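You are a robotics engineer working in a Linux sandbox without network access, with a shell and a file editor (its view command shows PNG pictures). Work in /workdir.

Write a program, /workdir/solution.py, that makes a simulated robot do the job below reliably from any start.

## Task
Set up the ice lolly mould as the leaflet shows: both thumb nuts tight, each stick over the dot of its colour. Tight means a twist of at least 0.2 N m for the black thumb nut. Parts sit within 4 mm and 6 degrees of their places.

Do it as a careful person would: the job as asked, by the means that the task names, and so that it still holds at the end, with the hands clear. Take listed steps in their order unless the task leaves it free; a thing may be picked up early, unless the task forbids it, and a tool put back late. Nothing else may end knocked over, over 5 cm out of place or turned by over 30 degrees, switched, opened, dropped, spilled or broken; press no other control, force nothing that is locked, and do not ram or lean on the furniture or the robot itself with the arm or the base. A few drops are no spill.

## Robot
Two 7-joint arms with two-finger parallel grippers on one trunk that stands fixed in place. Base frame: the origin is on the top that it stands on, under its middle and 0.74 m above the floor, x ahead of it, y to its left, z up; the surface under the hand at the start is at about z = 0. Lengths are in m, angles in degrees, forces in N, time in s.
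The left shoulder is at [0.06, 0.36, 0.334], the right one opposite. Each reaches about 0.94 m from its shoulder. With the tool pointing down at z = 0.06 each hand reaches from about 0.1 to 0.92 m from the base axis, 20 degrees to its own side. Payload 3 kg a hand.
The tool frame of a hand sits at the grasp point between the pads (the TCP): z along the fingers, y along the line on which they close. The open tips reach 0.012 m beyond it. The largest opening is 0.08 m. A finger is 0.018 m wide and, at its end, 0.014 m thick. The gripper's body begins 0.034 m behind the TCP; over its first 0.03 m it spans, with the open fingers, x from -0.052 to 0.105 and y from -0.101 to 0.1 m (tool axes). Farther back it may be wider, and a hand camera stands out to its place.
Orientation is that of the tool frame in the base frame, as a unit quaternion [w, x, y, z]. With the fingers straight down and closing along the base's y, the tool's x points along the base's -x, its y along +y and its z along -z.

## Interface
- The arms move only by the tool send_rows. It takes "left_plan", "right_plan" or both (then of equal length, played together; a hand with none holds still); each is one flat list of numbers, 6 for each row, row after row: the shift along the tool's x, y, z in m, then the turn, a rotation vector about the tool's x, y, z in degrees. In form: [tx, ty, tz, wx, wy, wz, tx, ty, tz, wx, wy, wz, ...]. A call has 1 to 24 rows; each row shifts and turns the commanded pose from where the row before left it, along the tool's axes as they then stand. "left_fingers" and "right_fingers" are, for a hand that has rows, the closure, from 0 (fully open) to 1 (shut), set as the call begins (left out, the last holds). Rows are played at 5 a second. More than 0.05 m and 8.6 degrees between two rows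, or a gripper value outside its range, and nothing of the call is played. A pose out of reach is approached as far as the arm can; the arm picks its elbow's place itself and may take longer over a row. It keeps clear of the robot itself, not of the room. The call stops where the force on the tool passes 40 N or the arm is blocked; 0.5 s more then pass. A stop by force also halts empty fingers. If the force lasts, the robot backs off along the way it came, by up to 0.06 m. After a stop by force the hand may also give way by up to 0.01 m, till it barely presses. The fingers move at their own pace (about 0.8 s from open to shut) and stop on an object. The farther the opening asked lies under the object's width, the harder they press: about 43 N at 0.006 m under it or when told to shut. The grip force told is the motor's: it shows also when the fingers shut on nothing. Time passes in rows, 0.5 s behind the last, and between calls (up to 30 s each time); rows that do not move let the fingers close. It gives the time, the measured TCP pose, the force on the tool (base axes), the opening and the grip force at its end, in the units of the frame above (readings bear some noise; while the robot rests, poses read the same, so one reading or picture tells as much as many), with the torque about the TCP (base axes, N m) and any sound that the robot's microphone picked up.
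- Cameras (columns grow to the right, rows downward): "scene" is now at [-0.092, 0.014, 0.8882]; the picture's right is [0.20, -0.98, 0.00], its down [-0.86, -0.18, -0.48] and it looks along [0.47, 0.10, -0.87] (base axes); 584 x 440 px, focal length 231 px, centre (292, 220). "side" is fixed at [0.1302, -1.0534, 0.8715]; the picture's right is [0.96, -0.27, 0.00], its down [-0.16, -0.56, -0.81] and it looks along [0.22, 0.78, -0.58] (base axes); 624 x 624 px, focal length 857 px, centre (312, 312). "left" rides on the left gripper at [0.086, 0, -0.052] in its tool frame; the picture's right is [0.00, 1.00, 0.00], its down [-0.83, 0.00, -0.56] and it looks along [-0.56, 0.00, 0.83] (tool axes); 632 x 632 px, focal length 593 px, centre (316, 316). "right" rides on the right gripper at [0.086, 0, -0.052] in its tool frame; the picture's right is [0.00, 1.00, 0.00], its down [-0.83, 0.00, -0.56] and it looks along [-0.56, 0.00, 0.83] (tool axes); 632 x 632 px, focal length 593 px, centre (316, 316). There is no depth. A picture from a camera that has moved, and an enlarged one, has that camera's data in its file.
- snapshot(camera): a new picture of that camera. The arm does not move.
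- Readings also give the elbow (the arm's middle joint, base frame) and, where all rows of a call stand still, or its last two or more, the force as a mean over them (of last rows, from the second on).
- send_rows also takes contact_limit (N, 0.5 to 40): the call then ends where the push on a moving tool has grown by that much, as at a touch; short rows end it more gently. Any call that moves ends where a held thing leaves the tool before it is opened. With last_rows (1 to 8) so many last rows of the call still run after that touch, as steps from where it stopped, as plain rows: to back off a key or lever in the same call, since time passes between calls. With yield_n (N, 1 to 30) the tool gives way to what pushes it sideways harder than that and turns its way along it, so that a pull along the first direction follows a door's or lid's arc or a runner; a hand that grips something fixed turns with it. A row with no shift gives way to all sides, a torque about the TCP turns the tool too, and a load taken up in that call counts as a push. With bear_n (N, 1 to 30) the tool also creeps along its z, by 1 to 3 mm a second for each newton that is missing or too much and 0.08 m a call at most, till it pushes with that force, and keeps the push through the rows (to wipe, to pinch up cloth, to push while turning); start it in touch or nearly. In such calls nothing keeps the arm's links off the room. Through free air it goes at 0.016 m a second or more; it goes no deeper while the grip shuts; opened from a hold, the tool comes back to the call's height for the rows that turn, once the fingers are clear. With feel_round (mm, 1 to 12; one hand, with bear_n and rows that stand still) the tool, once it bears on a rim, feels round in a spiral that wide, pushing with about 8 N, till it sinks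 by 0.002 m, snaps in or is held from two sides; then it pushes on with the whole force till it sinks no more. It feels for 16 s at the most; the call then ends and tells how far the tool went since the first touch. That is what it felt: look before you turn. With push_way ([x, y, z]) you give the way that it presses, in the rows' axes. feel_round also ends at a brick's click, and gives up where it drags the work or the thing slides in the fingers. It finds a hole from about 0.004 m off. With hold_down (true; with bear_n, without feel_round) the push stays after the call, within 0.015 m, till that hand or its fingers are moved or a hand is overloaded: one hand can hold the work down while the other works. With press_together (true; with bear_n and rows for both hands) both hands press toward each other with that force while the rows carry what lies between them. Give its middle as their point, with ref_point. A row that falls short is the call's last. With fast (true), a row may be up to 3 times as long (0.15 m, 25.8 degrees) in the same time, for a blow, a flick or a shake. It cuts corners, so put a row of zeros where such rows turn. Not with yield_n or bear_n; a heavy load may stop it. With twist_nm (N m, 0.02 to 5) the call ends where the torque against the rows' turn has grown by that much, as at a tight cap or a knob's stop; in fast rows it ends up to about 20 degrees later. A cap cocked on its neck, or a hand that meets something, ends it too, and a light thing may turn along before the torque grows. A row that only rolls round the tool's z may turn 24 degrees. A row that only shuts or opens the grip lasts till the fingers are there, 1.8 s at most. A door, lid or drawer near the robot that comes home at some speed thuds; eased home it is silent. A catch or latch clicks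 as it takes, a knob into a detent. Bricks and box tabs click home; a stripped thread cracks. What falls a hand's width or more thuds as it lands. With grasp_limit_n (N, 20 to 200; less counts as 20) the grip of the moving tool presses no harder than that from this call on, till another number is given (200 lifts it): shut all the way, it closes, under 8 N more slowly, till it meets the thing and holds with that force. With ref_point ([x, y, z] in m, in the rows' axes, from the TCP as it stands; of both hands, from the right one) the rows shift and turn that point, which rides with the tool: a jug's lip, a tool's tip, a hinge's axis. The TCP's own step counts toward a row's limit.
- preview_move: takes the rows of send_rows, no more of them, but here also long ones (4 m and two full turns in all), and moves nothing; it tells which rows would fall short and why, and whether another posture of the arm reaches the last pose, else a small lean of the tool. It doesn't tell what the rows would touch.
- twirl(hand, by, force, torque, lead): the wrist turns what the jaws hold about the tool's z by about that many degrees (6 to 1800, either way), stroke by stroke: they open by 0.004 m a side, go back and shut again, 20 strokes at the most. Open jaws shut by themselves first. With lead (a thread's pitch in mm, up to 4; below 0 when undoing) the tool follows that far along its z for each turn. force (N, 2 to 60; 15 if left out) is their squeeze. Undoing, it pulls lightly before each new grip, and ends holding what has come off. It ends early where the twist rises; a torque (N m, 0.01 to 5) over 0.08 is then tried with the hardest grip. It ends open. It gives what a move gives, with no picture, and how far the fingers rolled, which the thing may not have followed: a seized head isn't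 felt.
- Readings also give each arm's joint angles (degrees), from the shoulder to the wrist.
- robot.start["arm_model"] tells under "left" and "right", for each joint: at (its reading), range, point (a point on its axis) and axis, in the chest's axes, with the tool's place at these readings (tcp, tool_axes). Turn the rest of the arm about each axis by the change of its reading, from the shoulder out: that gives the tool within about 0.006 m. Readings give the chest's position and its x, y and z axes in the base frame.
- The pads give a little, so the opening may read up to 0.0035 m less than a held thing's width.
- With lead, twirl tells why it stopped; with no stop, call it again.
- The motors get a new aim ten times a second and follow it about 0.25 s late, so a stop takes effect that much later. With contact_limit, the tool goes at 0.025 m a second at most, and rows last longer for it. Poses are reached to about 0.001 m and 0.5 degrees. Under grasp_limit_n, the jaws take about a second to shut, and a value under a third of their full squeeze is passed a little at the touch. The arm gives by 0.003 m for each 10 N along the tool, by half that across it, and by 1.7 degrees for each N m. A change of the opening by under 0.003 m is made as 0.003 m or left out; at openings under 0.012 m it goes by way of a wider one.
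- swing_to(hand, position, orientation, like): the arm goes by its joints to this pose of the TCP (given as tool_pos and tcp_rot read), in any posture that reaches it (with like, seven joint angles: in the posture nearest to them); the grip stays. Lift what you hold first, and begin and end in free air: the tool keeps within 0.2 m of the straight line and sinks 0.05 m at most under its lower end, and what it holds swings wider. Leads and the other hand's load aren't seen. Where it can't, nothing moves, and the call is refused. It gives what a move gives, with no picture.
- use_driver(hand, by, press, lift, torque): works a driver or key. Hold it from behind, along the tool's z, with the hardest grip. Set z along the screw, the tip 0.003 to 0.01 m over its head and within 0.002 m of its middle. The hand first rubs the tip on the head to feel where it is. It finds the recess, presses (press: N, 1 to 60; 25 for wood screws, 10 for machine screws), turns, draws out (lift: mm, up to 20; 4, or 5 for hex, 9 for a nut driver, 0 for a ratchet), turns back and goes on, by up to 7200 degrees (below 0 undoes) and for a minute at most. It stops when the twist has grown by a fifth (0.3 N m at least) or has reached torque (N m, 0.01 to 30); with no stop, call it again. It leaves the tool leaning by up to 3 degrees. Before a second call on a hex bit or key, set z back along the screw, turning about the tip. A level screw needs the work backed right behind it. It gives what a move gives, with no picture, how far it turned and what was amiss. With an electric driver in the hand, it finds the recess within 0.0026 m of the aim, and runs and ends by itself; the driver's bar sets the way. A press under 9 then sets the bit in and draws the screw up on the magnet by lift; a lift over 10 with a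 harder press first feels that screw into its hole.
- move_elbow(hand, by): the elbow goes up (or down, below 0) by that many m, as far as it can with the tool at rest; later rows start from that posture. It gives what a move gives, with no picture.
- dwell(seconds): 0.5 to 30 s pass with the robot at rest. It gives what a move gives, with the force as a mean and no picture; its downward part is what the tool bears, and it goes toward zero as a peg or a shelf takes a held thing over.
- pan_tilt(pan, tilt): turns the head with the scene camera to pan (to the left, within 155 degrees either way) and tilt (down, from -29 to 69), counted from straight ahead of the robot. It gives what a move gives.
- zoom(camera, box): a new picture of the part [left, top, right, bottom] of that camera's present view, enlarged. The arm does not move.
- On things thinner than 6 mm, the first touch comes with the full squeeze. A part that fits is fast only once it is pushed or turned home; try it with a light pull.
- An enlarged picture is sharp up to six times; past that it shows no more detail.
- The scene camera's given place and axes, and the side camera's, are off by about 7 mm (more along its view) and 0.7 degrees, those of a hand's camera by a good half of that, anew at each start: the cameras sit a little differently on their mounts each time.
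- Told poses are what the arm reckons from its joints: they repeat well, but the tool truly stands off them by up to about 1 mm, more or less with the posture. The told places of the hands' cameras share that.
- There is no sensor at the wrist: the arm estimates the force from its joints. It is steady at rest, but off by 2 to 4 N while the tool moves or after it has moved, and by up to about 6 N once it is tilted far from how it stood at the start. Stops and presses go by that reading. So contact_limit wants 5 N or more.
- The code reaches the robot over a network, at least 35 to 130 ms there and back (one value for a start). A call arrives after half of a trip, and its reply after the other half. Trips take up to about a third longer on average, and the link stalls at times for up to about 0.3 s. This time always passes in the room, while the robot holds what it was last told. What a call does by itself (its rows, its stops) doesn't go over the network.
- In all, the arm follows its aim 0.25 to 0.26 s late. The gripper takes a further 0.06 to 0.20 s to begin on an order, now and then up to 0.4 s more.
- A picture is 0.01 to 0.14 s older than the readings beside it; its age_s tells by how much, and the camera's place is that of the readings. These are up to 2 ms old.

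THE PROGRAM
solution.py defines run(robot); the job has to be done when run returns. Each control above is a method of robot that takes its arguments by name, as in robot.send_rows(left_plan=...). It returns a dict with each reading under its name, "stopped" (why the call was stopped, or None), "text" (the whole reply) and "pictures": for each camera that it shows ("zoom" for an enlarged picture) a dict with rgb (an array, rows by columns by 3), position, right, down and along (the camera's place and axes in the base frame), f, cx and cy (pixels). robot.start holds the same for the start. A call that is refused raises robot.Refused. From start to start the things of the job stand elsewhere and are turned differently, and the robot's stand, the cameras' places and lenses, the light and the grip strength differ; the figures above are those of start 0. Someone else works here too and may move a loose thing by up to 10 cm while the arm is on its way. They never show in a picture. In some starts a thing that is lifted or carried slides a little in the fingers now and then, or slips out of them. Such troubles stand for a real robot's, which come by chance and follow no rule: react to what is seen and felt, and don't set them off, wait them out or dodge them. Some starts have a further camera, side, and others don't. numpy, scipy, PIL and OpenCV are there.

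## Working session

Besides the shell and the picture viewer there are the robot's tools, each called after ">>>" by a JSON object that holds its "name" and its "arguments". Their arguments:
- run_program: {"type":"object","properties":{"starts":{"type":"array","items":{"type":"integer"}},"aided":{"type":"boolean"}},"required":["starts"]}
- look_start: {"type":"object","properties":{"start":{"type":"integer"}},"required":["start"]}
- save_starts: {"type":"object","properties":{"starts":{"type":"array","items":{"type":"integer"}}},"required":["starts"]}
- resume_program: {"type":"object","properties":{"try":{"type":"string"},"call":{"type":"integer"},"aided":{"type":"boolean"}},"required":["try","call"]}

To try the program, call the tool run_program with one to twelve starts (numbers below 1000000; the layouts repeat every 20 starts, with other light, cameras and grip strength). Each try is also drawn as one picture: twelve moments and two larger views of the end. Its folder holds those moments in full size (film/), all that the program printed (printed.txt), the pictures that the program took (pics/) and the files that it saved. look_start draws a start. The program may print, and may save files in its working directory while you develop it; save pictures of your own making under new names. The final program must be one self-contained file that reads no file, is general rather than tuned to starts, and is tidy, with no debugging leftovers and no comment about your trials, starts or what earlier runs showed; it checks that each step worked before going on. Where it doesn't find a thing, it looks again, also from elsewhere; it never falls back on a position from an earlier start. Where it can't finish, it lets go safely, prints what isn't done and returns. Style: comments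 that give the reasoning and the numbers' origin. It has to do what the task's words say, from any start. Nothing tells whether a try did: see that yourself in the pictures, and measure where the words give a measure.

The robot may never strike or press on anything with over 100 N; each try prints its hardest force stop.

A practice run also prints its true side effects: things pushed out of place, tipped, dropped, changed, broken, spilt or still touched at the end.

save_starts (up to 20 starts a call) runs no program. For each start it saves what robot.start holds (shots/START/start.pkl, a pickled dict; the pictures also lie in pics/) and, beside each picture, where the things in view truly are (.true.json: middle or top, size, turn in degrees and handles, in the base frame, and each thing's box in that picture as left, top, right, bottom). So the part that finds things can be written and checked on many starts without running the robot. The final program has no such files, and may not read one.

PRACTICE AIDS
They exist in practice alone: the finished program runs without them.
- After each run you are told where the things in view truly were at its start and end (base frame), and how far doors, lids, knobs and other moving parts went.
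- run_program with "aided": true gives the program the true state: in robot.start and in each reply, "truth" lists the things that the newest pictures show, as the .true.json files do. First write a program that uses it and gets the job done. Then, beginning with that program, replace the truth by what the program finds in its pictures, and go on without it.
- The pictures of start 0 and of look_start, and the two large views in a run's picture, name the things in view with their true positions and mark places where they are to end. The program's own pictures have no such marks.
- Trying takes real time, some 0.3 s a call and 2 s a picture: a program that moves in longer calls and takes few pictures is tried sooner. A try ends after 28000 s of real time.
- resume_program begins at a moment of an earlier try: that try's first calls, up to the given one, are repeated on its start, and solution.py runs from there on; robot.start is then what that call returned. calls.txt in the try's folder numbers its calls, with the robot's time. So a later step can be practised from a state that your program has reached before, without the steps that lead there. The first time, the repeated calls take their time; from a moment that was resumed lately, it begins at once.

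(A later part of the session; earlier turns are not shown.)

>>> {"name": "run_program", "arguments": {"starts": [63,65,71,76,77,78,60,62,64,68,69,70], "aided": true}}

```text
start 63: the program ran to its end; ended at 1489 s after 769 calls; force stops 0; side effects: none; picture: runs/027_start63/film.png
truly, at the start (base frame, m): lolly mould frame middle [0.22, 0.016, 0.056], turned 16.0 degrees; lolly mould cup middle [0.33, 0.531, 0.041], turned 74.0 degrees; lolly stick middle [0.335, -0.237, 0.055], turned -84.0 degrees; lolly mould cup middle [0.285, 0.33, 0.045], turned -90.0 degrees; lolly stick middle [0.408, -0.169, 0.055], turned -84.0 degrees; lolly mould cup middle [0.438, -0.046, 0.041], turned -154.0 degrees; lolly stick middle [0.341, -0.296, 0.055], turned -84.0 degrees; lolly mould cup middle [0.224, 0.158, 0.041], turned -101.0 degrees; lolly stick middle [0.415, -0.228, 0.055], turned -84.0 degrees; lolly mould cup middle [0.405, 0.33, 0.045], turned -90.0 degrees; lolly stick middle [0.421, -0.288, 0.055], turned -84.0 degrees; lolly mould cup middle [0.458, 0.023, 0.041], turned -110.0 degrees; lolly stick middle [0.329, -0.177, 0.055], turned -84.0 degrees; stick guide bar middle [0.328, -0.361, 0.034], turned 6.0 degrees; black thumb nut middle [0.226, -0.201, 0.028], turned -84.0 degrees; black thumb nut middle [0.234, -0.28, 0.028], turned -84.0 degrees
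truly, at the end (base frame, m): lolly mould frame middle [0.219, 0.016, 0.056], turned 16.0 degrees; lolly mould cup middle [0.167, 0.002, 0.05], turned 16.0 degrees; lolly stick middle [0.237, 0.021, 0.09], turned 16.0 degrees; lolly mould cup middle [0.133, -0.009, 0.05], turned 16.0 degrees; lolly stick middle [0.306, 0.041, 0.09], turned -164.0 degrees; lolly mould cup middle [0.271, 0.032, 0.05], turned 16.0 degrees; lolly stick middle [0.271, 0.031, 0.09], turned -164.0 degrees; lolly mould cup middle [0.202, 0.012, 0.05], turned 16.0 degrees; lolly stick middle [0.133, -0.009, 0.09], turned 16.0 degrees; lolly mould cup middle [0.306, 0.041, 0.05], turned 16.0 degrees; lolly stick middle [0.202, 0.012, 0.09], turned 16.0 degrees; lolly mould cup middle [0.236, 0.021, 0.05], turned 16.0 degrees; lolly stick middle [0.168, 0.001, 0.09], turned 17.0 degrees; stick guide bar middle [0.22, 0.016, 0.095], turned -164.0 degrees; black thumb nut middle [0.098, -0.018, 0.107], turned -144.0 degrees; black thumb nut middle [0.341, 0.051, 0.107], turned -105.0 degrees
The mould is set up, and both nuts are tight.

start 65: the program ran to its end; ended at 1503 s after 766 calls; force stops 0; side effects: none; picture: runs/027_start65/film.png
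truly, at the start (base frame, m): lolly mould frame middle [0.201, 0.149, 0.056], turned -172.0 degrees; lolly mould cup middle [0.263, 0.37, 0.041], turned 160.0 degrees; lolly stick middle [0.313, -0.087, 0.055], turned -89.0 degrees; lolly mould cup middle [0.307, 0.528, 0.045], turned -90.0 degrees; lolly stick middle [0.391, -0.025, 0.055], turned -89.0 degrees; lolly mould cup middle [0.466, 0.212, 0.041], turned -124.0 degrees; lolly stick middle [0.314, -0.147, 0.055], turned -89.0 degrees; lolly mould cup middle [0.153, 0.486, 0.041], turned 105.0 degrees; lolly stick middle [0.392, -0.085, 0.055], turned -89.0 degrees; lolly mould cup middle [0.356, 0.332, 0.041], turned -120.0 degrees; lolly stick middle [0.394, -0.145, 0.055], turned -89.0 degrees; lolly mould cup middle [0.321, 0.687, 0.041], turned -167.0 degrees; lolly stick middle [0.311, -0.027, 0.055], turned -89.0 degrees; stick guide bar middle [0.295, -0.21, 0.034], turned 1.0 degrees; black thumb nut middle [0.207, -0.042, 0.028], turned -89.0 degrees; black thumb nut middle [0.208, -0.122, 0.028], turned -89.0 degrees
truly, at the end (base frame, m): lolly mould frame middle [0.201, 0.148, 0.056], turned -172.0 degrees; lolly mould cup middle [0.147, 0.141, 0.05], turned -172.0 degrees; lolly stick middle [0.29, 0.159, 0.09], turned 8.0 degrees; lolly mould cup middle [0.289, 0.16, 0.05], turned -172.0 degrees; lolly stick middle [0.113, 0.136, 0.09], turned 8.0 degrees; lolly mould cup middle [0.183, 0.146, 0.05], turned 8.0 degrees; lolly stick middle [0.148, 0.141, 0.09], turned -172.0 degrees; lolly mould cup middle [0.111, 0.135, 0.05], turned -172.0 degrees; lolly stick middle [0.183, 0.146, 0.09], turned 8.0 degrees; lolly mould cup middle [0.218, 0.15, 0.05], turned -172.0 degrees; lolly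 stick middle [0.219, 0.15, 0.09], turned 8.0 degrees; lolly mould cup middle [0.254, 0.155, 0.05], turned -173.0 degrees; lolly stick middle [0.255, 0.155, 0.09], turned 7.0 degrees; stick guide bar middle [0.201, 0.148, 0.095], turned 8.0 degrees; black thumb nut middle [0.076, 0.131, 0.107], turned -119.0 degrees; black thumb nut middle [0.325, 0.165, 0.107], turned 69.0 degrees
Trouble: the cup slipped out of the fingers.
The mould is set up, and both nuts are tight.

start 71: the program ran to its end; ended at 1454 s after 865 calls; force stops 0; side effects: none; picture: runs/027_start71/film.png
truly, at the start (base frame, m): lolly mould frame middle [0.262, -0.105, 0.056], turned -149.0 degrees; lolly mould cup middle [0.094, 0.103, 0.041], turned 73.0 degrees; lolly stick middle [0.345, -0.382, 0.055], turned -85.0 degrees; lolly mould cup middle [0.146, 0.222, 0.041], turned -40.0 degrees; lolly stick middle [0.419, -0.315, 0.055], turned -85.0 degrees; lolly mould cup middle [0.377, 0.065, 0.041], turned 177.0 degrees; lolly stick middle [0.35, -0.441, 0.055], turned -85.0 degrees; lolly mould cup middle [0.548, 0.319, 0.041], turned 20.0 degrees; lolly stick middle [0.425, -0.375, 0.055], turned -85.0 degrees; lolly mould cup middle [0.237, 0.44, 0.041], turned -58.0 degrees; lolly stick middle [0.43, -0.435, 0.055], turned -85.0 degrees; lolly mould cup middle [0.382, 0.423, 0.041], turned 158.0 degrees; lolly stick middle [0.34, -0.322, 0.055], turned -85.0 degrees; stick guide bar middle [0.335, -0.506, 0.034], turned 5.0 degrees; black thumb nut middle [0.236, -0.344, 0.028], turned -85.0 degrees; black thumb nut middle [0.243, -0.423, 0.028], turned -85.0 degrees
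truly, at the end (base frame, m): lolly mould frame middle [0.258, -0.101, 0.056], turned -148.0 degrees; lolly mould cup middle [0.303, -0.072, 0.05], turned 32.0 degrees; lolly stick middle [0.242, -0.11, 0.09], turned 31.0 degrees; lolly mould cup middle [0.273, -0.091, 0.05], turned 32.0 degrees; lolly stick middle [0.304, -0.072, 0.09], turned -148.0 degrees; lolly mould cup middle [0.335, -0.053, 0.05], turned -148.0 degrees; lolly stick middle [0.211, -0.129, 0.09], turned 32.0 degrees; lolly mould cup middle [0.243, -0.11, 0.05], turned -148.0 degrees; lolly stick middle [0.335, -0.054, 0.09], turned 32.0 degrees; lolly mould cup middle [0.212, -0.129, 0.05], turned 32.0 degrees; lolly stick middle [0.274, -0.092, 0.09], turned 32.0 degrees; lolly mould cup middle [0.182, -0.148, 0.05], turned 32.0 degrees; lolly stick middle [0.182, -0.149, 0.09], turned 32.0 degrees; stick guide bar middle [0.258, -0.101, 0.095], turned 32.0 degrees; black thumb nut middle [0.365, -0.034, 0.107], turned 77.0 degrees; black thumb nut middle [0.151, -0.167, 0.107], turned -128.0 degrees
Trouble: the right arm fell short: None.
Trouble: the thumb nut is not where it was.
The mould is set up, and both nuts are tight.

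start 76: the program ran to its end; ended at 1416 s after 766 calls; force stops 0; side effects: none; picture: runs/027_start76/film.png
truly, at the start (base frame, m): lolly mould frame middle [0.365, -0.234, 0.056], turned -87.0 degrees; lolly mould cup middle [0.328, 0.297, 0.041], turned 128.0 degrees; lolly stick middle [0.286, -0.542, 0.055], turned -100.0 degrees; lolly mould cup middle [0.108, -0.102, 0.041], turned -159.0 degrees; lolly stick middle [0.376, -0.497, 0.055], turned -100.0 degrees; lolly mould cup middle [0.236, -0.124, 0.041], turned -8.0 degrees; lolly stick middle [0.275, -0.601, 0.055], turned -100.0 degrees; lolly mould cup middle [0.355, 0.16, 0.045], turned -90.0 degrees; lolly stick middle [0.365, -0.556, 0.055], turned -100.0 degrees; lolly mould cup middle [0.207, -0.193, 0.041], turned -82.0 degrees; lolly stick middle [0.354, -0.615, 0.055], turned -100.0 degrees; lolly mould cup middle [0.173, -0.116, 0.041], turned -10.0 degrees; lolly stick middle [0.297, -0.483, 0.055], turned -100.0 degrees; stick guide bar middle [0.245, -0.659, 0.034], turned -10.0 degrees; black thumb nut middle [0.191, -0.477, 0.028], turned -100.0 degrees; black thumb nut middle [0.177, -0.555, 0.028], turned -100.0 degrees
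truly, at the end (base frame, m): lolly mould frame middle [0.365, -0.234, 0.056], turned -87.0 degrees; lolly mould cup middle [0.36, -0.145, 0.05], turned 93.0 degrees; lolly stick middle [0.365, -0.252, 0.09], turned -87.0 degrees; lolly mould cup middle [0.37, -0.323, 0.05], turned -87.0 degrees; lolly stick middle [0.362, -0.18, 0.09], turned 93.0 degrees; lolly mould cup middle [0.362, -0.18, 0.05], turned 93.0 degrees; lolly stick middle [0.368, -0.287, 0.09], turned -87.0 degrees; lolly mould cup middle [0.364, -0.216, 0.05], turned -87.0 degrees; lolly stick middle [0.36, -0.144, 0.09], turned 93.0 degrees; lolly mould cup middle [0.366, -0.252, 0.05], turned 93.0 degrees; lolly stick middle [0.364, -0.216, 0.09], turned 93.0 degrees; lolly mould cup middle [0.368, -0.288, 0.05], turned 93.0 degrees; lolly stick middle [0.369, -0.324, 0.09], turned -86.0 degrees; stick guide bar middle [0.364, -0.234, 0.095], turned 93.0 degrees; black thumb nut middle [0.372, -0.36, 0.107], turned 38.0 degrees; black thumb nut middle [0.358, -0.108, 0.107], turned 26.0 degrees
Trouble: the thumb nut is not where it was.
Trouble: the right arm fell short: None.
The mould is set up, and both nuts are tight.

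start 77: the program ran to its end; ended at 1498 s after 720 calls; force stops 0; side effects: none; picture: runs/027_start77/film.png
truly, at the start (base frame, m): lolly mould frame middle [0.31, 0.219, 0.056], turned 0.0 degrees; lolly stick middle [0.287, -0.036, 0.055], turned -67.0 degrees; lolly mould cup middle [0.267, 0.718, 0.041], turned 66.0 degrees; lolly stick middle [0.337, 0.05, 0.055], turned -67.0 degrees; lolly mould cup middle [0.3, 0.485, 0.045], turned -90.0 degrees; lolly stick middle [0.31, -0.091, 0.055], turned -67.0 degrees; lolly mould cup middle [0.42, 0.645, 0.045], turned -90.0 degrees; lolly stick middle [0.36, -0.005, 0.055], turned -67.0 degrees; lolly mould cup middle [0.42, 0.565, 0.045], turned -90.0 degrees; lolly stick middle [0.384, -0.061, 0.055], turned -67.0 degrees; lolly mould cup middle [0.42, 0.485, 0.045], turned -90.0 degrees; lolly stick middle [0.263, 0.019, 0.055], turned -67.0 degrees; stick guide bar middle [0.316, -0.157, 0.034], turned 23.0 degrees; black thumb nut middle [0.172, -0.033, 0.028], turned -67.0 degrees; black thumb nut middle [0.202, -0.107, 0.028], turned -67.0 degrees; lolly leaflet middle [0.607, 0.191, 0.133], turned -89.0 degrees
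truly, at the end (base frame, m): lolly mould frame middle [0.308, 0.215, 0.056], turned 2.0 degrees; lolly mould cup middle [0.218, 0.212, 0.05], turned 2.0 degrees; lolly stick middle [0.325, 0.216, 0.09], turned 2.0 degrees; lolly mould cup middle [0.29, 0.214, 0.05], turned 2.0 degrees; lolly stick middle [0.253, 0.213, 0.09], turned 2.0 degrees; lolly mould cup middle [0.254, 0.213, 0.05], turned -178.0 degrees; lolly stick middle [0.361, 0.217, 0.09], turned 2.0 degrees; lolly mould cup middle [0.397, 0.219, 0.05], turned 3.0 degrees; lolly stick middle [0.217, 0.212, 0.09], turned -178.0 degrees; lolly mould cup middle [0.326, 0.216, 0.05], turned -178.0 degrees; lolly stick middle [0.29, 0.214, 0.09], turned 2.0 degrees; lolly mould cup middle [0.362, 0.217, 0.05], turned 2.0 degrees; lolly stick middle [0.396, 0.218, 0.09], turned 2.0 degrees; stick guide bar middle [0.307, 0.215, 0.095], turned 2.0 degrees; black thumb nut middle [0.182, 0.21, 0.107], turned -74.0 degrees; black thumb nut middle [0.434, 0.22, 0.107], turned -4.0 degrees
The mould is set up, and both nuts are tight.

start 78: the program ran to its end; ended at 1535 s after 772 calls; force stops 1, the hardest at 40 N; side effects: none; picture: runs/027_start78/film.png
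truly, at the start (base frame, m): lolly mould frame middle [0.16, -0.134, 0.056], turned 3.0 degrees; lolly mould cup middle [0.411, -0.007, 0.041], turned -44.0 degrees; lolly stick middle [0.355, -0.364, 0.055], turned -89.0 degrees; lolly mould cup middle [0.204, 0.024, 0.041], turned 3.0 degrees; lolly stick middle [0.434, -0.302, 0.055], turned -89.0 degrees; lolly mould cup middle [0.113, 0.238, 0.041], turned 6.0 degrees; lolly stick middle [0.356, -0.424, 0.055], turned -89.0 degrees; lolly mould cup middle [0.426, 0.407, 0.041], turned -178.0 degrees; lolly stick middle [0.435, -0.362, 0.055], turned -89.0 degrees; lolly mould cup middle [0.328, -0.029, 0.041], turned -77.0 degrees; lolly stick middle [0.436, -0.422, 0.055], turned -89.0 degrees; lolly mould cup middle [0.43, -0.146, 0.041], turned 112.0 degrees; lolly stick middle [0.354, -0.304, 0.055], turned -89.0 degrees; stick guide bar middle [0.337, -0.487, 0.034], turned 1.0 degrees; black thumb nut middle [0.249, -0.319, 0.028], turned -89.0 degrees; black thumb nut middle [0.25, -0.399, 0.028], turned -89.0 degrees
truly, at the end (base frame, m): lolly mould frame middle [0.159, -0.133, 0.056], turned 4.0 degrees; lolly mould cup middle [0.213, -0.13, 0.05], turned 4.0 degrees; lolly stick middle [0.176, -0.134, 0.09], turned -176.0 degrees; lolly mould cup middle [0.141, -0.135, 0.05], turned 4.0 degrees; lolly stick middle [0.105, -0.137, 0.09], turned -176.0 degrees; lolly mould cup middle [0.07, -0.14, 0.05], turned -176.0 degrees; lolly stick middle [0.141, -0.135, 0.09], turned 4.0 degrees; lolly mould cup middle [0.249, -0.128, 0.05], turned -176.0 degrees; lolly stick middle [0.069, -0.14, 0.09], turned -177.0 degrees; lolly mould cup middle [0.106, -0.137, 0.05], turned 4.0 degrees; lolly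 stick middle [0.212, -0.131, 0.09], turned 4.0 degrees; lolly mould cup middle [0.177, -0.133, 0.05], turned 4.0 degrees; lolly stick middle [0.248, -0.128, 0.09], turned -176.0 degrees; stick guide bar middle [0.159, -0.134, 0.095], turned -176.0 degrees; black thumb nut middle [0.033, -0.141, 0.107], turned -64.0 degrees; black thumb nut middle [0.285, -0.125, 0.107], turned 109.0 degrees
Trouble: the thumb nut could not be turned: the force on the tool passed its limit at 40 N (the readings are from after the stop); the commanded pose is now the measured one.
Trouble: the yellow stick is not where it was.
The mould is set up, and both nuts are tight.

start 60: the program ran to its end; ended at 1275 s after 702 calls; force stops 0; side effects: none; picture: runs/027_start60/film.png
truly, at the start (base frame, m): lolly mould frame middle [0.291, 0.13, 0.056], turned -90.0 degrees; lolly mould cup middle [0.406, 0.235, 0.041], turned -138.0 degrees; lolly stick middle [0.317, -0.189, 0.055], turned -76.0 degrees; lolly mould cup middle [0.184, 0.13, 0.041], turned -27.0 degrees; lolly stick middle [0.38, -0.112, 0.055], turned -76.0 degrees; lolly mould cup middle [0.47, 0.14, 0.041], turned -50.0 degrees; lolly stick middle [0.331, -0.248, 0.055], turned -76.0 degrees; lolly mould cup middle [0.232, 0.587, 0.041], turned -52.0 degrees; lolly stick middle [0.394, -0.17, 0.055], turned -76.0 degrees; lolly mould cup middle [0.149, 0.223, 0.041], turned 168.0 degrees; lolly stick middle [0.409, -0.228, 0.055], turned -76.0 degrees; lolly mould cup middle [0.531, 0.546, 0.041], turned 179.0 degrees; lolly stick middle [0.302, -0.131, 0.055], turned -76.0 degrees; stick guide bar middle [0.327, -0.313, 0.034], turned 14.0 degrees; black thumb nut middle [0.203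, -0.169, 0.028], turned -76.0 degrees; black thumb nut middle [0.223, -0.247, 0.028], turned -76.0 degrees
truly, at the end (base frame, m): lolly mould frame middle [0.29, 0.13, 0.056], turned -90.0 degrees; lolly mould cup middle [0.29, 0.148, 0.05], turned -90.0 degrees; lolly stick middle [0.29, 0.112, 0.09], turned 90.0 degrees; lolly mould cup middle [0.29, 0.184, 0.05], turned -91.0 degrees; lolly stick middle [0.291, 0.184, 0.09], turned 90.0 degrees; lolly mould cup middle [0.291, 0.111, 0.05], turned -90.0 degrees; lolly stick middle [0.29, 0.076, 0.09], turned 90.0 degrees; lolly mould cup middle [0.29, 0.076, 0.05], turned 90.0 degrees; lolly stick middle [0.291, 0.22, 0.09], turned -90.0 degrees; lolly mould cup middle [0.291, 0.22, 0.05], turned 89.0 degrees; lolly stick middle [0.291, 0.148, 0.09], turned 90.0 degrees; lolly mould cup middle [0.29, 0.04, 0.05], turned 90.0 degrees; lolly stick middle [0.29, 0.04, 0.09], turned 89.0 degrees; stick guide bar middle [0.291, 0.13, 0.095], turned 90.0 degrees; black thumb nut middle [0.291, 0.256, 0.107], turned -98.0 degrees; black thumb nut middle [0.29, 0.004, 0.107], turned 60.0 degrees
The mould is set up, and both nuts are tight.

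start 62: the program ran to its end; ended at 1282 s after 693 calls; force stops 0; side effects: none; picture: runs/027_start62/film.png
truly, at the start (base frame, m): lolly mould frame middle [0.315, 0.151, 0.056], turned 5.0 degrees; lolly mould cup middle [0.475, 0.329, 0.041], turned 24.0 degrees; lolly stick middle [0.325, -0.098, 0.055], turned -105.0 degrees; lolly mould cup middle [0.285, 0.53, 0.045], turned -90.0 degrees; lolly stick middle [0.418, -0.06, 0.055], turned -105.0 degrees; lolly mould cup middle [0.286, 0.317, 0.041], turned -90.0 degrees; lolly stick middle [0.31, -0.156, 0.055], turned -105.0 degrees; lolly mould cup middle [0.339, 0.727, 0.041], turned -13.0 degrees; lolly stick middle [0.402, -0.118, 0.055], turned -105.0 degrees; lolly mould cup middle [0.485, 0.726, 0.041], turned 163.0 degrees; lolly stick middle [0.387, -0.176, 0.055], turned -105.0 degrees; lolly mould cup middle [0.513, 0.503, 0.041], turned 158.0 degrees; lolly stick middle [0.341, -0.04, 0.055], turned -105.0 degrees; stick guide bar middle [0.274, -0.211, 0.034], turned -15.0 degrees; black thumb nut middle [0.236, -0.025, 0.028], turned -105.0 degrees; black thumb nut middle [0.215, -0.102, 0.028], turned -105.0 degrees
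truly, at the end (base frame, m): lolly mould frame middle [0.314, 0.151, 0.056], turned 6.0 degrees; lolly mould cup middle [0.404, 0.16, 0.05], turned 6.0 degrees; lolly stick middle [0.333, 0.153, 0.09], turned 6.0 degrees; lolly mould cup middle [0.261, 0.146, 0.05], turned -174.0 degrees; lolly stick middle [0.403, 0.16, 0.09], turned -175.0 degrees; lolly mould cup middle [0.225, 0.143, 0.05], turned -174.0 degrees; lolly stick middle [0.368, 0.157, 0.09], turned -175.0 degrees; lolly mould cup middle [0.367, 0.157, 0.05], turned -174.0 degrees; lolly stick middle [0.224, 0.143, 0.09], turned 5.0 degrees; lolly mould cup middle [0.332, 0.153, 0.05], turned -174.0 degrees; lolly stick middle [0.296, 0.15, 0.09], turned 5.0 degrees; lolly mould cup middle [0.296, 0.15, 0.05], turned -174.0 degrees; lolly stick middle [0.261, 0.146, 0.09], turned 5.0 degrees; stick guide bar middle [0.314, 0.151, 0.095], turned -175.0 degrees; black thumb nut middle [0.189, 0.139, 0.107], turned 34.0 degrees; black thumb nut middle [0.439, 0.163, 0.107], turned -22.0 degrees
The mould is set up, and both nuts are tight.

start 64: the program ran to its end; ended at 1273 s after 719 calls; force stops 0; side effects: none; picture: runs/027_start64/film.png
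truly, at the start (base frame, m): lolly mould frame middle [0.254, -0.137, 0.056], turned -7.0 degrees; lolly mould cup middle [0.435, 0.319, 0.041], turned -103.0 degrees; lolly stick middle [0.348, -0.403, 0.055], turned -111.0 degrees; lolly mould cup middle [0.175, 0.055, 0.041], turned -91.0 degrees; lolly stick middle [0.444, -0.375, 0.055], turned -111.0 degrees; lolly mould cup middle [0.103, -0.014, 0.041], turned -86.0 degrees; lolly stick middle [0.327, -0.46, 0.055], turned -111.0 degrees; lolly mould cup middle [0.333, 0.35, 0.041], turned -166.0 degrees; lolly stick middle [0.423, -0.431, 0.055], turned -111.0 degrees; lolly mould cup middle [0.405, 0.13, 0.045], turned -90.0 degrees; lolly stick middle [0.402, -0.488, 0.055], turned -111.0 degrees; lolly mould cup middle [0.459, -0.13, 0.041], turned -97.0 degrees; lolly stick middle [0.369, -0.347, 0.055], turned -111.0 degrees; stick guide bar middle [0.286, -0.511, 0.034], turned -21.0 degrees; black thumb nut middle [0.266, -0.322, 0.028], turned -111.0 degrees; black thumb nut middle [0.238, -0.397, 0.028], turned -111.0 degrees
truly, at the end (base frame, m): lolly mould frame middle [0.253, -0.133, 0.056], turned -9.0 degrees; lolly mould cup middle [0.236, -0.131, 0.05], turned -9.0 degrees; lolly stick middle [0.165, -0.119, 0.09], turned -10.0 degrees; lolly mould cup middle [0.307, -0.141, 0.05], turned 171.0 degrees; lolly stick middle [0.343, -0.147, 0.09], turned 171.0 degrees; lolly mould cup middle [0.165, -0.119, 0.05], turned -9.0 degrees; lolly stick middle [0.236, -0.13, 0.09], turned -8.0 degrees; lolly mould cup middle [0.342, -0.146, 0.05], turned -9.0 degrees; lolly stick middle [0.271, -0.136, 0.09], turned -9.0 degrees; lolly mould cup middle [0.271, -0.136, 0.05], turned 171.0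 degrees; lolly stick middle [0.307, -0.142, 0.09], turned 171.0 degrees; lolly mould cup middle [0.2, -0.125, 0.05], turned -9.0 degrees; lolly stick middle [0.2, -0.124, 0.09], turned -10.0 degrees; stick guide bar middle [0.254, -0.133, 0.095], turned -9.0 degrees; black thumb nut middle [0.378, -0.152, 0.107], turned -51.0 degrees; black thumb nut middle [0.129, -0.114, 0.107], turned -108.0 degrees
The mould is set up, and both nuts are tight.

start 68: the program ran to its end; ended at 1238 s after 675 calls; force stops 0; side effects: none; picture: runs/027_start68/film.png
truly, at the start (base frame, m): lolly mould frame middle [0.31, 0.203, 0.056], turned -91.0 degrees; lolly mould cup middle [0.285, 0.61, 0.045], turned -90.0 degrees; lolly stick middle [0.33, -0.092, 0.055], turned -93.0 degrees; lolly mould cup middle [0.353, 0.7, 0.041], turned -101.0 degrees; lolly stick middle [0.413, -0.036, 0.055], turned -93.0 degrees; lolly mould cup middle [0.436, 0.238, 0.041], turned 19.0 degrees; lolly stick middle [0.327, -0.152, 0.055], turned -93.0 degrees; lolly mould cup middle [0.439, 0.311, 0.041], turned 40.0 degrees; lolly stick middle [0.41, -0.096, 0.055], turned -93.0 degrees; lolly mould cup middle [0.405, 0.53, 0.045], turned -90.0 degrees; lolly stick middle [0.407, -0.156, 0.055], turned -93.0 degrees; lolly mould cup middle [0.405, 0.45, 0.045], turned -90.0 degrees; lolly stick middle [0.333, -0.032, 0.055], turned -93.0 degrees; stick guide bar middle [0.304, -0.213, 0.034], turned -3.0 degrees; black thumb nut middle [0.228, -0.039, 0.028], turned -93.0 degrees; black thumb nut middle [0.224, -0.119, 0.028], turned -93.0 degrees
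truly, at the end (base frame, m): lolly mould frame middle [0.31, 0.202, 0.056], turned -91.0 degrees; lolly mould cup middle [0.31, 0.22, 0.05], turned 89.0 degrees; lolly stick middle [0.309, 0.184, 0.09], turned -91.0 degrees; lolly mould cup middle [0.309, 0.112, 0.05], turned 89.0 degrees; lolly stick middle [0.312, 0.256, 0.09], turned 89.0 degrees; lolly mould cup middle [0.311, 0.292, 0.05], turned 89.0 degrees; lolly stick middle [0.31, 0.22, 0.09], turned 89.0 degrees; lolly mould cup middle [0.311, 0.257, 0.05], turned 89.0 degrees; lolly stick middle [0.312, 0.292, 0.09], turned -91.0 degrees; lolly mould cup middle [0.309, 0.148, 0.05], turned 89.0 degrees; lolly stick middle [0.309, 0.148, 0.09], turned -91.0 degrees; lolly mould cup middle [0.31, 0.185, 0.05], turned 89.0 degrees; lolly stick middle [0.308, 0.113, 0.09], turned -91.0 degrees; stick guide bar middle [0.31, 0.202, 0.095], turned 89.0 degrees; black thumb nut middle [0.312, 0.328, 0.107], turned 40.0 degrees; black thumb nut middle [0.308, 0.076, 0.107], turned 155.0 degrees
The mould is set up, and both nuts are tight.

start 69: the program ran to its end; ended at 1266 s after 688 calls; force stops 0; side effects: none; picture: runs/027_start69/film.png
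truly, at the start (base frame, m): lolly mould frame middle [0.268, -0.126, 0.056], turned -179.0 degrees; lolly mould cup middle [0.168, 0.021, 0.041], turned -75.0 degrees; lolly stick middle [0.346, -0.405, 0.055], turned -106.0 degrees; lolly mould cup middle [0.398, -0.001, 0.041], turned 162.0 degrees; lolly stick middle [0.44, -0.37, 0.055], turned -106.0 degrees; lolly mould cup middle [0.182, 0.206, 0.041], turned 3.0 degrees; lolly stick middle [0.329, -0.462, 0.055], turned -106.0 degrees; lolly mould cup middle [0.537, 0.409, 0.041], turned -3.0 degrees; lolly stick middle [0.423, -0.427, 0.055], turned -106.0 degrees; lolly mould cup middle [0.272, 0.02, 0.041], turned 89.0 degrees; lolly stick middle [0.406, -0.485, 0.055], turned -106.0 degrees; lolly mould cup middle [0.469, -0.05, 0.041], turned -5.0 degrees; lolly stick middle [0.363, -0.347, 0.055], turned -106.0 degrees; stick guide bar middle [0.293, -0.517, 0.034], turned -16.0 degrees; black thumb nut middle [0.259, -0.33, 0.028], turned -106.0 degrees; black thumb nut middle [0.236, -0.407, 0.028], turned -106.0 degrees
truly, at the end (base frame, m): lolly mould frame middle [0.267, -0.125, 0.056], turned -180.0 degrees; lolly mould cup middle [0.213, -0.125, 0.05], turned 0.0 degrees; lolly stick middle [0.249, -0.125, 0.09], turned 0.0 degrees; lolly mould cup middle [0.286, -0.124, 0.05], turned -180.0 degrees; lolly stick middle [0.321, -0.124, 0.09], turned 180.0 degrees; lolly mould cup middle [0.357, -0.124, 0.05], turned 0.0 degrees; lolly stick middle [0.213, -0.125, 0.09], turned 0.0 degrees; lolly mould cup middle [0.177, -0.124, 0.05], turned -180.0 degrees; lolly stick middle [0.358, -0.124, 0.09], turned 0.0 degrees; lolly mould cup middle [0.321, -0.124, 0.05], turned 0.0 degrees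; lolly stick middle [0.286, -0.126, 0.09], turned 0.0 degrees; lolly mould cup middle [0.249, -0.125, 0.05], turned 1.0 degrees; lolly stick middle [0.178, -0.125, 0.09], turned 0.0 degrees; stick guide bar middle [0.267, -0.125, 0.095], turned 0.0 degrees; black thumb nut middle [0.141, -0.125, 0.107], turned -64.0 degrees; black thumb nut middle [0.393, -0.124, 0.107], turned 174.0 degrees
The mould is set up, and both nuts are tight.

start 70: the program ran to its end; ended at 1252 s after 700 calls; force stops 0; side effects: none; picture: runs/027_start70/film.png
truly, at the start (base frame, m): lolly mould frame middle [0.234, 0.119, 0.056], turned -132.0 degrees; lolly mould cup middle [0.322, 0.605, 0.041], turned 92.0 degrees; lolly stick middle [0.384, -0.144, 0.055], turned -90.0 degrees; lolly mould cup middle [0.285, 0.43, 0.045], turned -90.0 degrees; lolly stick middle [0.463, -0.083, 0.055], turned -90.0 degrees; lolly mould cup middle [0.44, 0.271, 0.041], turned -22.0 degrees; lolly stick middle [0.384, -0.204, 0.055], turned -90.0 degrees; lolly mould cup middle [0.418, 0.633, 0.041], turned 0.0 degrees; lolly stick middle [0.464, -0.143, 0.055], turned -90.0 degrees; lolly mould cup middle [0.431, 0.152, 0.041], turned 67.0 degrees; lolly stick middle [0.464, -0.203, 0.055], turned -90.0 degrees; lolly mould cup middle [0.447, 0.016, 0.041], turned 69.0 degrees; lolly stick middle [0.383, -0.084, 0.055], turned -90.0 degrees; stick guide bar middle [0.364, -0.267, 0.034], turned 0.0 degrees; black thumb nut middle [0.278, -0.097, 0.028], turned -90.0 degrees; black thumb nut middle [0.279, -0.177, 0.028], turned -90.0 degrees
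truly, at the end (base frame, m): lolly mould frame middle [0.234, 0.118, 0.056], turned -132.0 degrees; lolly mould cup middle [0.197, 0.078, 0.05], turned -132.0 degrees; lolly stick middle [0.295, 0.184, 0.09], turned 48.0 degrees; lolly mould cup middle [0.223, 0.105, 0.05], turned 48.0 degrees; lolly stick middle [0.27, 0.157, 0.09], turned 47.0 degrees; lolly mould cup middle [0.294, 0.185, 0.05], turned 48.0 degrees; lolly stick middle [0.198, 0.077, 0.09], turned 48.0 degrees; lolly mould cup middle [0.174, 0.051, 0.05], turned -132.0 degrees; lolly stick middle [0.222, 0.104, 0.09], turned -132.0 degrees; lolly mould cup middle [0.27, 0.158, 0.05], turned 48.0 degrees; lolly stick middle [0.246, 0.131, 0.09], turned 48.0 degrees; lolly mould cup middle [0.246, 0.132, 0.05], turned -132.0 degrees; lolly stick middle [0.174, 0.051, 0.09], turned 48.0 degrees; stick guide bar middle [0.234, 0.118, 0.095], turned 48.0 degrees; black thumb nut middle [0.318, 0.212, 0.107], turned 117.0 degrees; black thumb nut middle [0.149, 0.025, 0.107], turned 128.0 degrees
The mould is set up, and both nuts are tight.
```

```bash
cd /workdir && ls && ./tr 027
```

```text
__pycache__
a.txt
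b.txt
build.sh
cal7_avg0.npy
cal7_cam0.npy
cal7_cam1.npy
cal7_mix0.npy
cal7_mix1.npy
cal7_tool0.npy
dev.py
devlib.py
e1.py
e2.py
final.py
kin.py
lay.py
lg
ln
m2.py
main.py
meas.py
mont.py
off.py
pics
runs
shots
sn
sol_dev.py
sol_mess.py
sol_nut.py
sol_res.py
sol_stat.py
solution.py
src
src_019
src_023
src_026
start0
t1.py
t2.py
t3.py
t4.py
t4k.py
t5.py
t6.py
tr
tri.py
v
== runs/027_start60
== runs/027_start62
== runs/027_start63
== runs/027_start64
== runs/027_start65
1 #209 [PLAN cup left 7.7 6.7 40 0 0] the cup slipped out of the fingers
== runs/027_start68
1 #215 [PLAN cup left 1.5 2.8 20 0 3] EASE right (0.0 0.0 -11.0 y0.0 t0.0)
== runs/027_start69
== runs/027_start70
== runs/027_start71
1 #210 [PLAN cup right 5.1 2.3 -20 0 1] the right arm fell short: None
1 #314 [PLAN thumb nut left 4.0 0.0 0 0 0] the thumb nut is not where it was
== runs/027_start76
1 #262 [PLAN thumb nut right 4.0 1.3 20 0 1] the thumb nut is not where it was
1 #435 [PLAN thumb nut right 9.2 3.5 50 0 0] the right arm fell short: None
== runs/027_start77
== runs/027_start78
1 #372 [TIGHTEN left 3.4 150 [ 66.  11.  -1. 130.   0.  39.  -6.]] the thumb nut could not be turned: the force on the tool passed its limit at 40 N (the readings are from after the st
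1 #618 [PLAN yellow stick left 1.1 0.0 0 0 5] the yellow stick is not where it was
```

```bash
cd /workdir && cat tr ln sol_dev.py; cat dev.py; grep -h "WRENCH" runs/027_start*/log.txt | cut -c1-200 | head -60; grep -c leant runs/027_start*/log.txt
```

```text
#!/bin/bash
# troubles of a batch, with the plan before each
for d in runs/$1_*; do echo "== $d"; grep -E '^(PLAN|DETOUR|TIGHTEN|TROUBLE|FALLEN|CRASH|EASE|PUSH)|^  #' $d/log.txt | awk '/^  #/{n=$1;next} /^(PLAN|DETOUR|TIGHTEN|PUSH)/{p=$0; sub(/ \(.*/,"",p);next} {print n, "[" p "]", $0; p=""}' | sed 's/TROUBLE //; s/; the commanded.*//' | uniq -f1 -c | cut -c7-${W:-190}; done
#!/bin/bash
# ln RUN from to : log lines between call numbers
awk -v a=$2 -v b=$3 '/^  #/{n=substr($1,2)+0} n>=a&&n<=b' runs/$1/log.txt | grep -v -e snapshot -e '^  File' -e '^    ' | sed 's/: the force on the tool changed by as much.*//; s/; the commanded.*//; s/send_rows/rows/; s/grasp_limit_n/lim/; s/, / /g; s/ ([0-9]*)//' | sed "s/^  //" | cut -c1-${W:-230}
import sys,traceback,os
os.environ['OMP_NUM_THREADS']='1'
sys.path.insert(0,'/workdir')
import main,dev
def run(robot):
    robot=dev.Proxy(robot)
    try: main.run(robot)
    except Exception: dev.log('CRASH',traceback.format_exc()); print(traceback.format_exc()[-400:])
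"""dev harness: logging proxy round the robot"""
import pickle,time,numpy as np,builtins
_L=None
LIMIT=2600
def log(*a):
    if _L: print(*a,file=_L,flush=True)
def fmt(T): return '(%.1f %.1f %.1f y%.1f t%.1f)'%(*(T[:3,3]*1000),np.degrees(np.arctan2(T[1,0],T[0,0])),np.degrees(np.arccos(np.clip(T[2,2],-1,1))))
class Proxy:
    def __init__(s,robot):
        s._r=robot; s.start=robot.start; s.Refused=robot.Refused; s._n=0; s._L=open('log.txt','w'); s._last=dict(robot.start); s._t=time.time()
        global _L; _L=s._L
        s._last.pop('pictures',None); s.truth=robot.start.get('truth'); s.tag=''
        pickle.dump(s._last,open('start.pkl','wb'))
    def log(s,*a): print(*a,file=s._L,flush=True)
    def __getattr__(s,name):
        f=getattr(s._r,name)
        def g(**kw):
            try: r=f(**kw)
            except s.Refused as e:
                s.log('   REFUSED',name,e,{k:np.round(v,3).tolist() for k,v in kw.items() if k in('position','like')}); raise
            s._n+=1
            if float(r.get('time') or 0)-float(s.start['time'])>LIMIT: raise RuntimeError('dev time limit')
            if r.get('truth'): s.truth=r['truth']
            if name in('snapshot','zoom'):
                pickle.dump(dict(pictures=r['pictures'],truth=r.get('truth'),read=s._last,hand=kw['camera']),open(f'snap{s._n:04d}_{s.tag}.pkl','wb'))
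                s.log(f'  #{s._n} {name} {kw}')
            elif name=='preview_move':
                if 'short' in r['text']: s.log(f'  #{s._n} preview',r['text'])
            else:
                s._last={k:v for k,v in r.items() if k not in('pictures','truth')}
                h=kw.get('hand') or ('left' if 'left_plan' in kw else 'right')
                ex=[l for l in r['text'].split('\n') if not l.startswith(('left_','right_','left joints','right joints','chest','head','time','stops so'))]
                k={a.split('_',1)[-1] if 'fing' in a else a:(round(b,3) if isinstance(b,float) else b) for a,b in kw.items() if not isinstance(b,list) and a!='hand'}
                s.log(f"  #{s._n} {r['time']} ({time.time()-s._t:.0f}) {name} {h[0]} {k or ''} p{r[h+'_tool_pos']} F{r[h+'_force']} g{r[h+'_finger_gap']}/{r[h+'_finger_force']} q{[round(a) for a in r[h+'_joint angles']]}",*(['!!']+ex if ex else []))
            return r
        return g
def save(b):
    r=b.robot
    if not hasattr(r,'_n'): return
    pickle.dump(dict(things=[(t.shape.name,t.pose,t.seat) for t in b.things],mounts=[a.mount for a in b.arms],aims=[a.aim for a in b.arms],dots=b.dots,ends=b.ends,wall=b.wall,tight=[t.seat for t in b.tight]),open(f'state{r._n:04d}.pkl','wb'))
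def restore(b,f):
    import main as m
    s=pickle.load(open(f,'rb')); S={x.name:x for x in [m.FRAME,m.TRAY,m.HOLDER,m.LEAFLET,*m.COUNTS]}; b.things=[]
    for n,p,seat in s['things']:
        t=m.Thing(S[n],p); t.seat=seat; b.things.append(t)
    b.frame=b.all(m.FRAME)[0]; b.dots,b.ends=s['dots'],s['ends']; b.wall=s.get('wall',.69); b.tight=[t for t in b.all(m.NUT) if t.seat in s.get('tight',[])]
    for a,x,y in zip(b.arms,s['mounts'],s['aims']): a.mount,a.aim=x,y
WRENCH 5 0.0269 26.6 0.08
WRENCH 10 0.0269 26.4 0.14
WRENCH 15 0.0269 26.0 -0.05
WRENCH 20 0.0269 27.0 0.07
WRENCH 25 0.0269 26.7 0.03
WRENCH 30 0.0269 26.5 0.03
WRENCH 35 0.0269 26.3 0.0
WRENCH 40 0.0269 26.7 0.07
WRENCH 45 0.0269 26.6 -0.09
WRENCH 5 0.0262 24.9 0.03
WRENCH 10 0.0262 24.8 -0.02
WRENCH 15 0.0262 24.5 -0.01
WRENCH 20 0.0262 24.9 0.11
WRENCH 25 0.0262 25.0 0.02
WRENCH 30 0.0262 24.2 0.03
WRENCH 35 0.0262 24.8 0.04
WRENCH 40 0.0262 24.9 0.08
WRENCH 45 0.0262 24.6 0.09
WRENCH 5 0.0252 25.0 -0.01
WRENCH 10 0.0252 25.0 -0.09
WRENCH 15 0.0252 25.2 0.08
WRENCH 20 0.0252 24.7 0.09
WRENCH 25 0.0252 24.8 -0.05
WRENCH 30 0.0248 23.1 -0.08
WRENCH 35 0.0245 23.3 0.07
WRENCH 40 0.0245 23.1 0.04
WRENCH 45 0.0245 22.8 -0.03
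WRENCH 5 0.0245 26.1 -0.01
WRENCH 10 0.0245 26.4 -0.06
WRENCH 15 0.0245 25.8 -0.06
WRENCH 20 0.0245 26.5 -0.03
WRENCH 25 0.0245 26.4 0.07
WRENCH 30 0.0245 26.3 0.04
WRENCH 35 0.0245 25.7 0.06
WRENCH 40 0.0245 26.0 0.03
WRENCH 45 0.0245 25.8 -0.04
WRENCH 5 0.0262 25.9 0.34
WRENCH 10 0.0262 26.6 0.19
WRENCH 15 0.0262 26.8 0.11
WRENCH 20 0.0262 26.0 0.09
WRENCH 25 0.0259 24.3 -0.08
WRENCH 30 0.0252 22.9 -0.07
WRENCH 35 0.0248 20.8 0.25
WRENCH 40 0.0248 22.1 0.33
WRENCH 45 0.0255 24.0 0.23
WRENCH 5 0.0259 26.7 0.19
WRENCH 10 0.0262 28.1 0.19
WRENCH 5 0.0262 25.0 0.13
WRENCH 10 0.0262 24.6 0.0
WRENCH 15 0.0262 24.9 -0.02
WRENCH 20 0.0262 25.3 -0.04
WRENCH 25 0.0262 24.9 -0.02
WRENCH 30 0.0262 25.0 0.13
WRENCH 35 0.0262 25.2 0.04
WRENCH 40 0.0262 25.3 0.05
WRENCH 45 0.0262 25.2 0.02
WRENCH 5 0.0262 24.2 0.06
WRENCH 10 0.0262 24.6 0.06
WRENCH 15 0.0262 24.6 -0.07
WRENCH 20 0.0262 24.5 -0.05
runs/027_start60/log.txt:0
runs/027_start62/log.txt:0
runs/027_start63/log.txt:0
runs/027_start64/log.txt:0
runs/027_start65/log.txt:0
runs/027_start68/log.txt:0
runs/027_start69/log.txt:0
runs/027_start70/log.txt:0
runs/027_start71/log.txt:0
runs/027_start76/log.txt:0
runs/027_start77/log.txt:0
runs/027_start78/log.txt:0
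```

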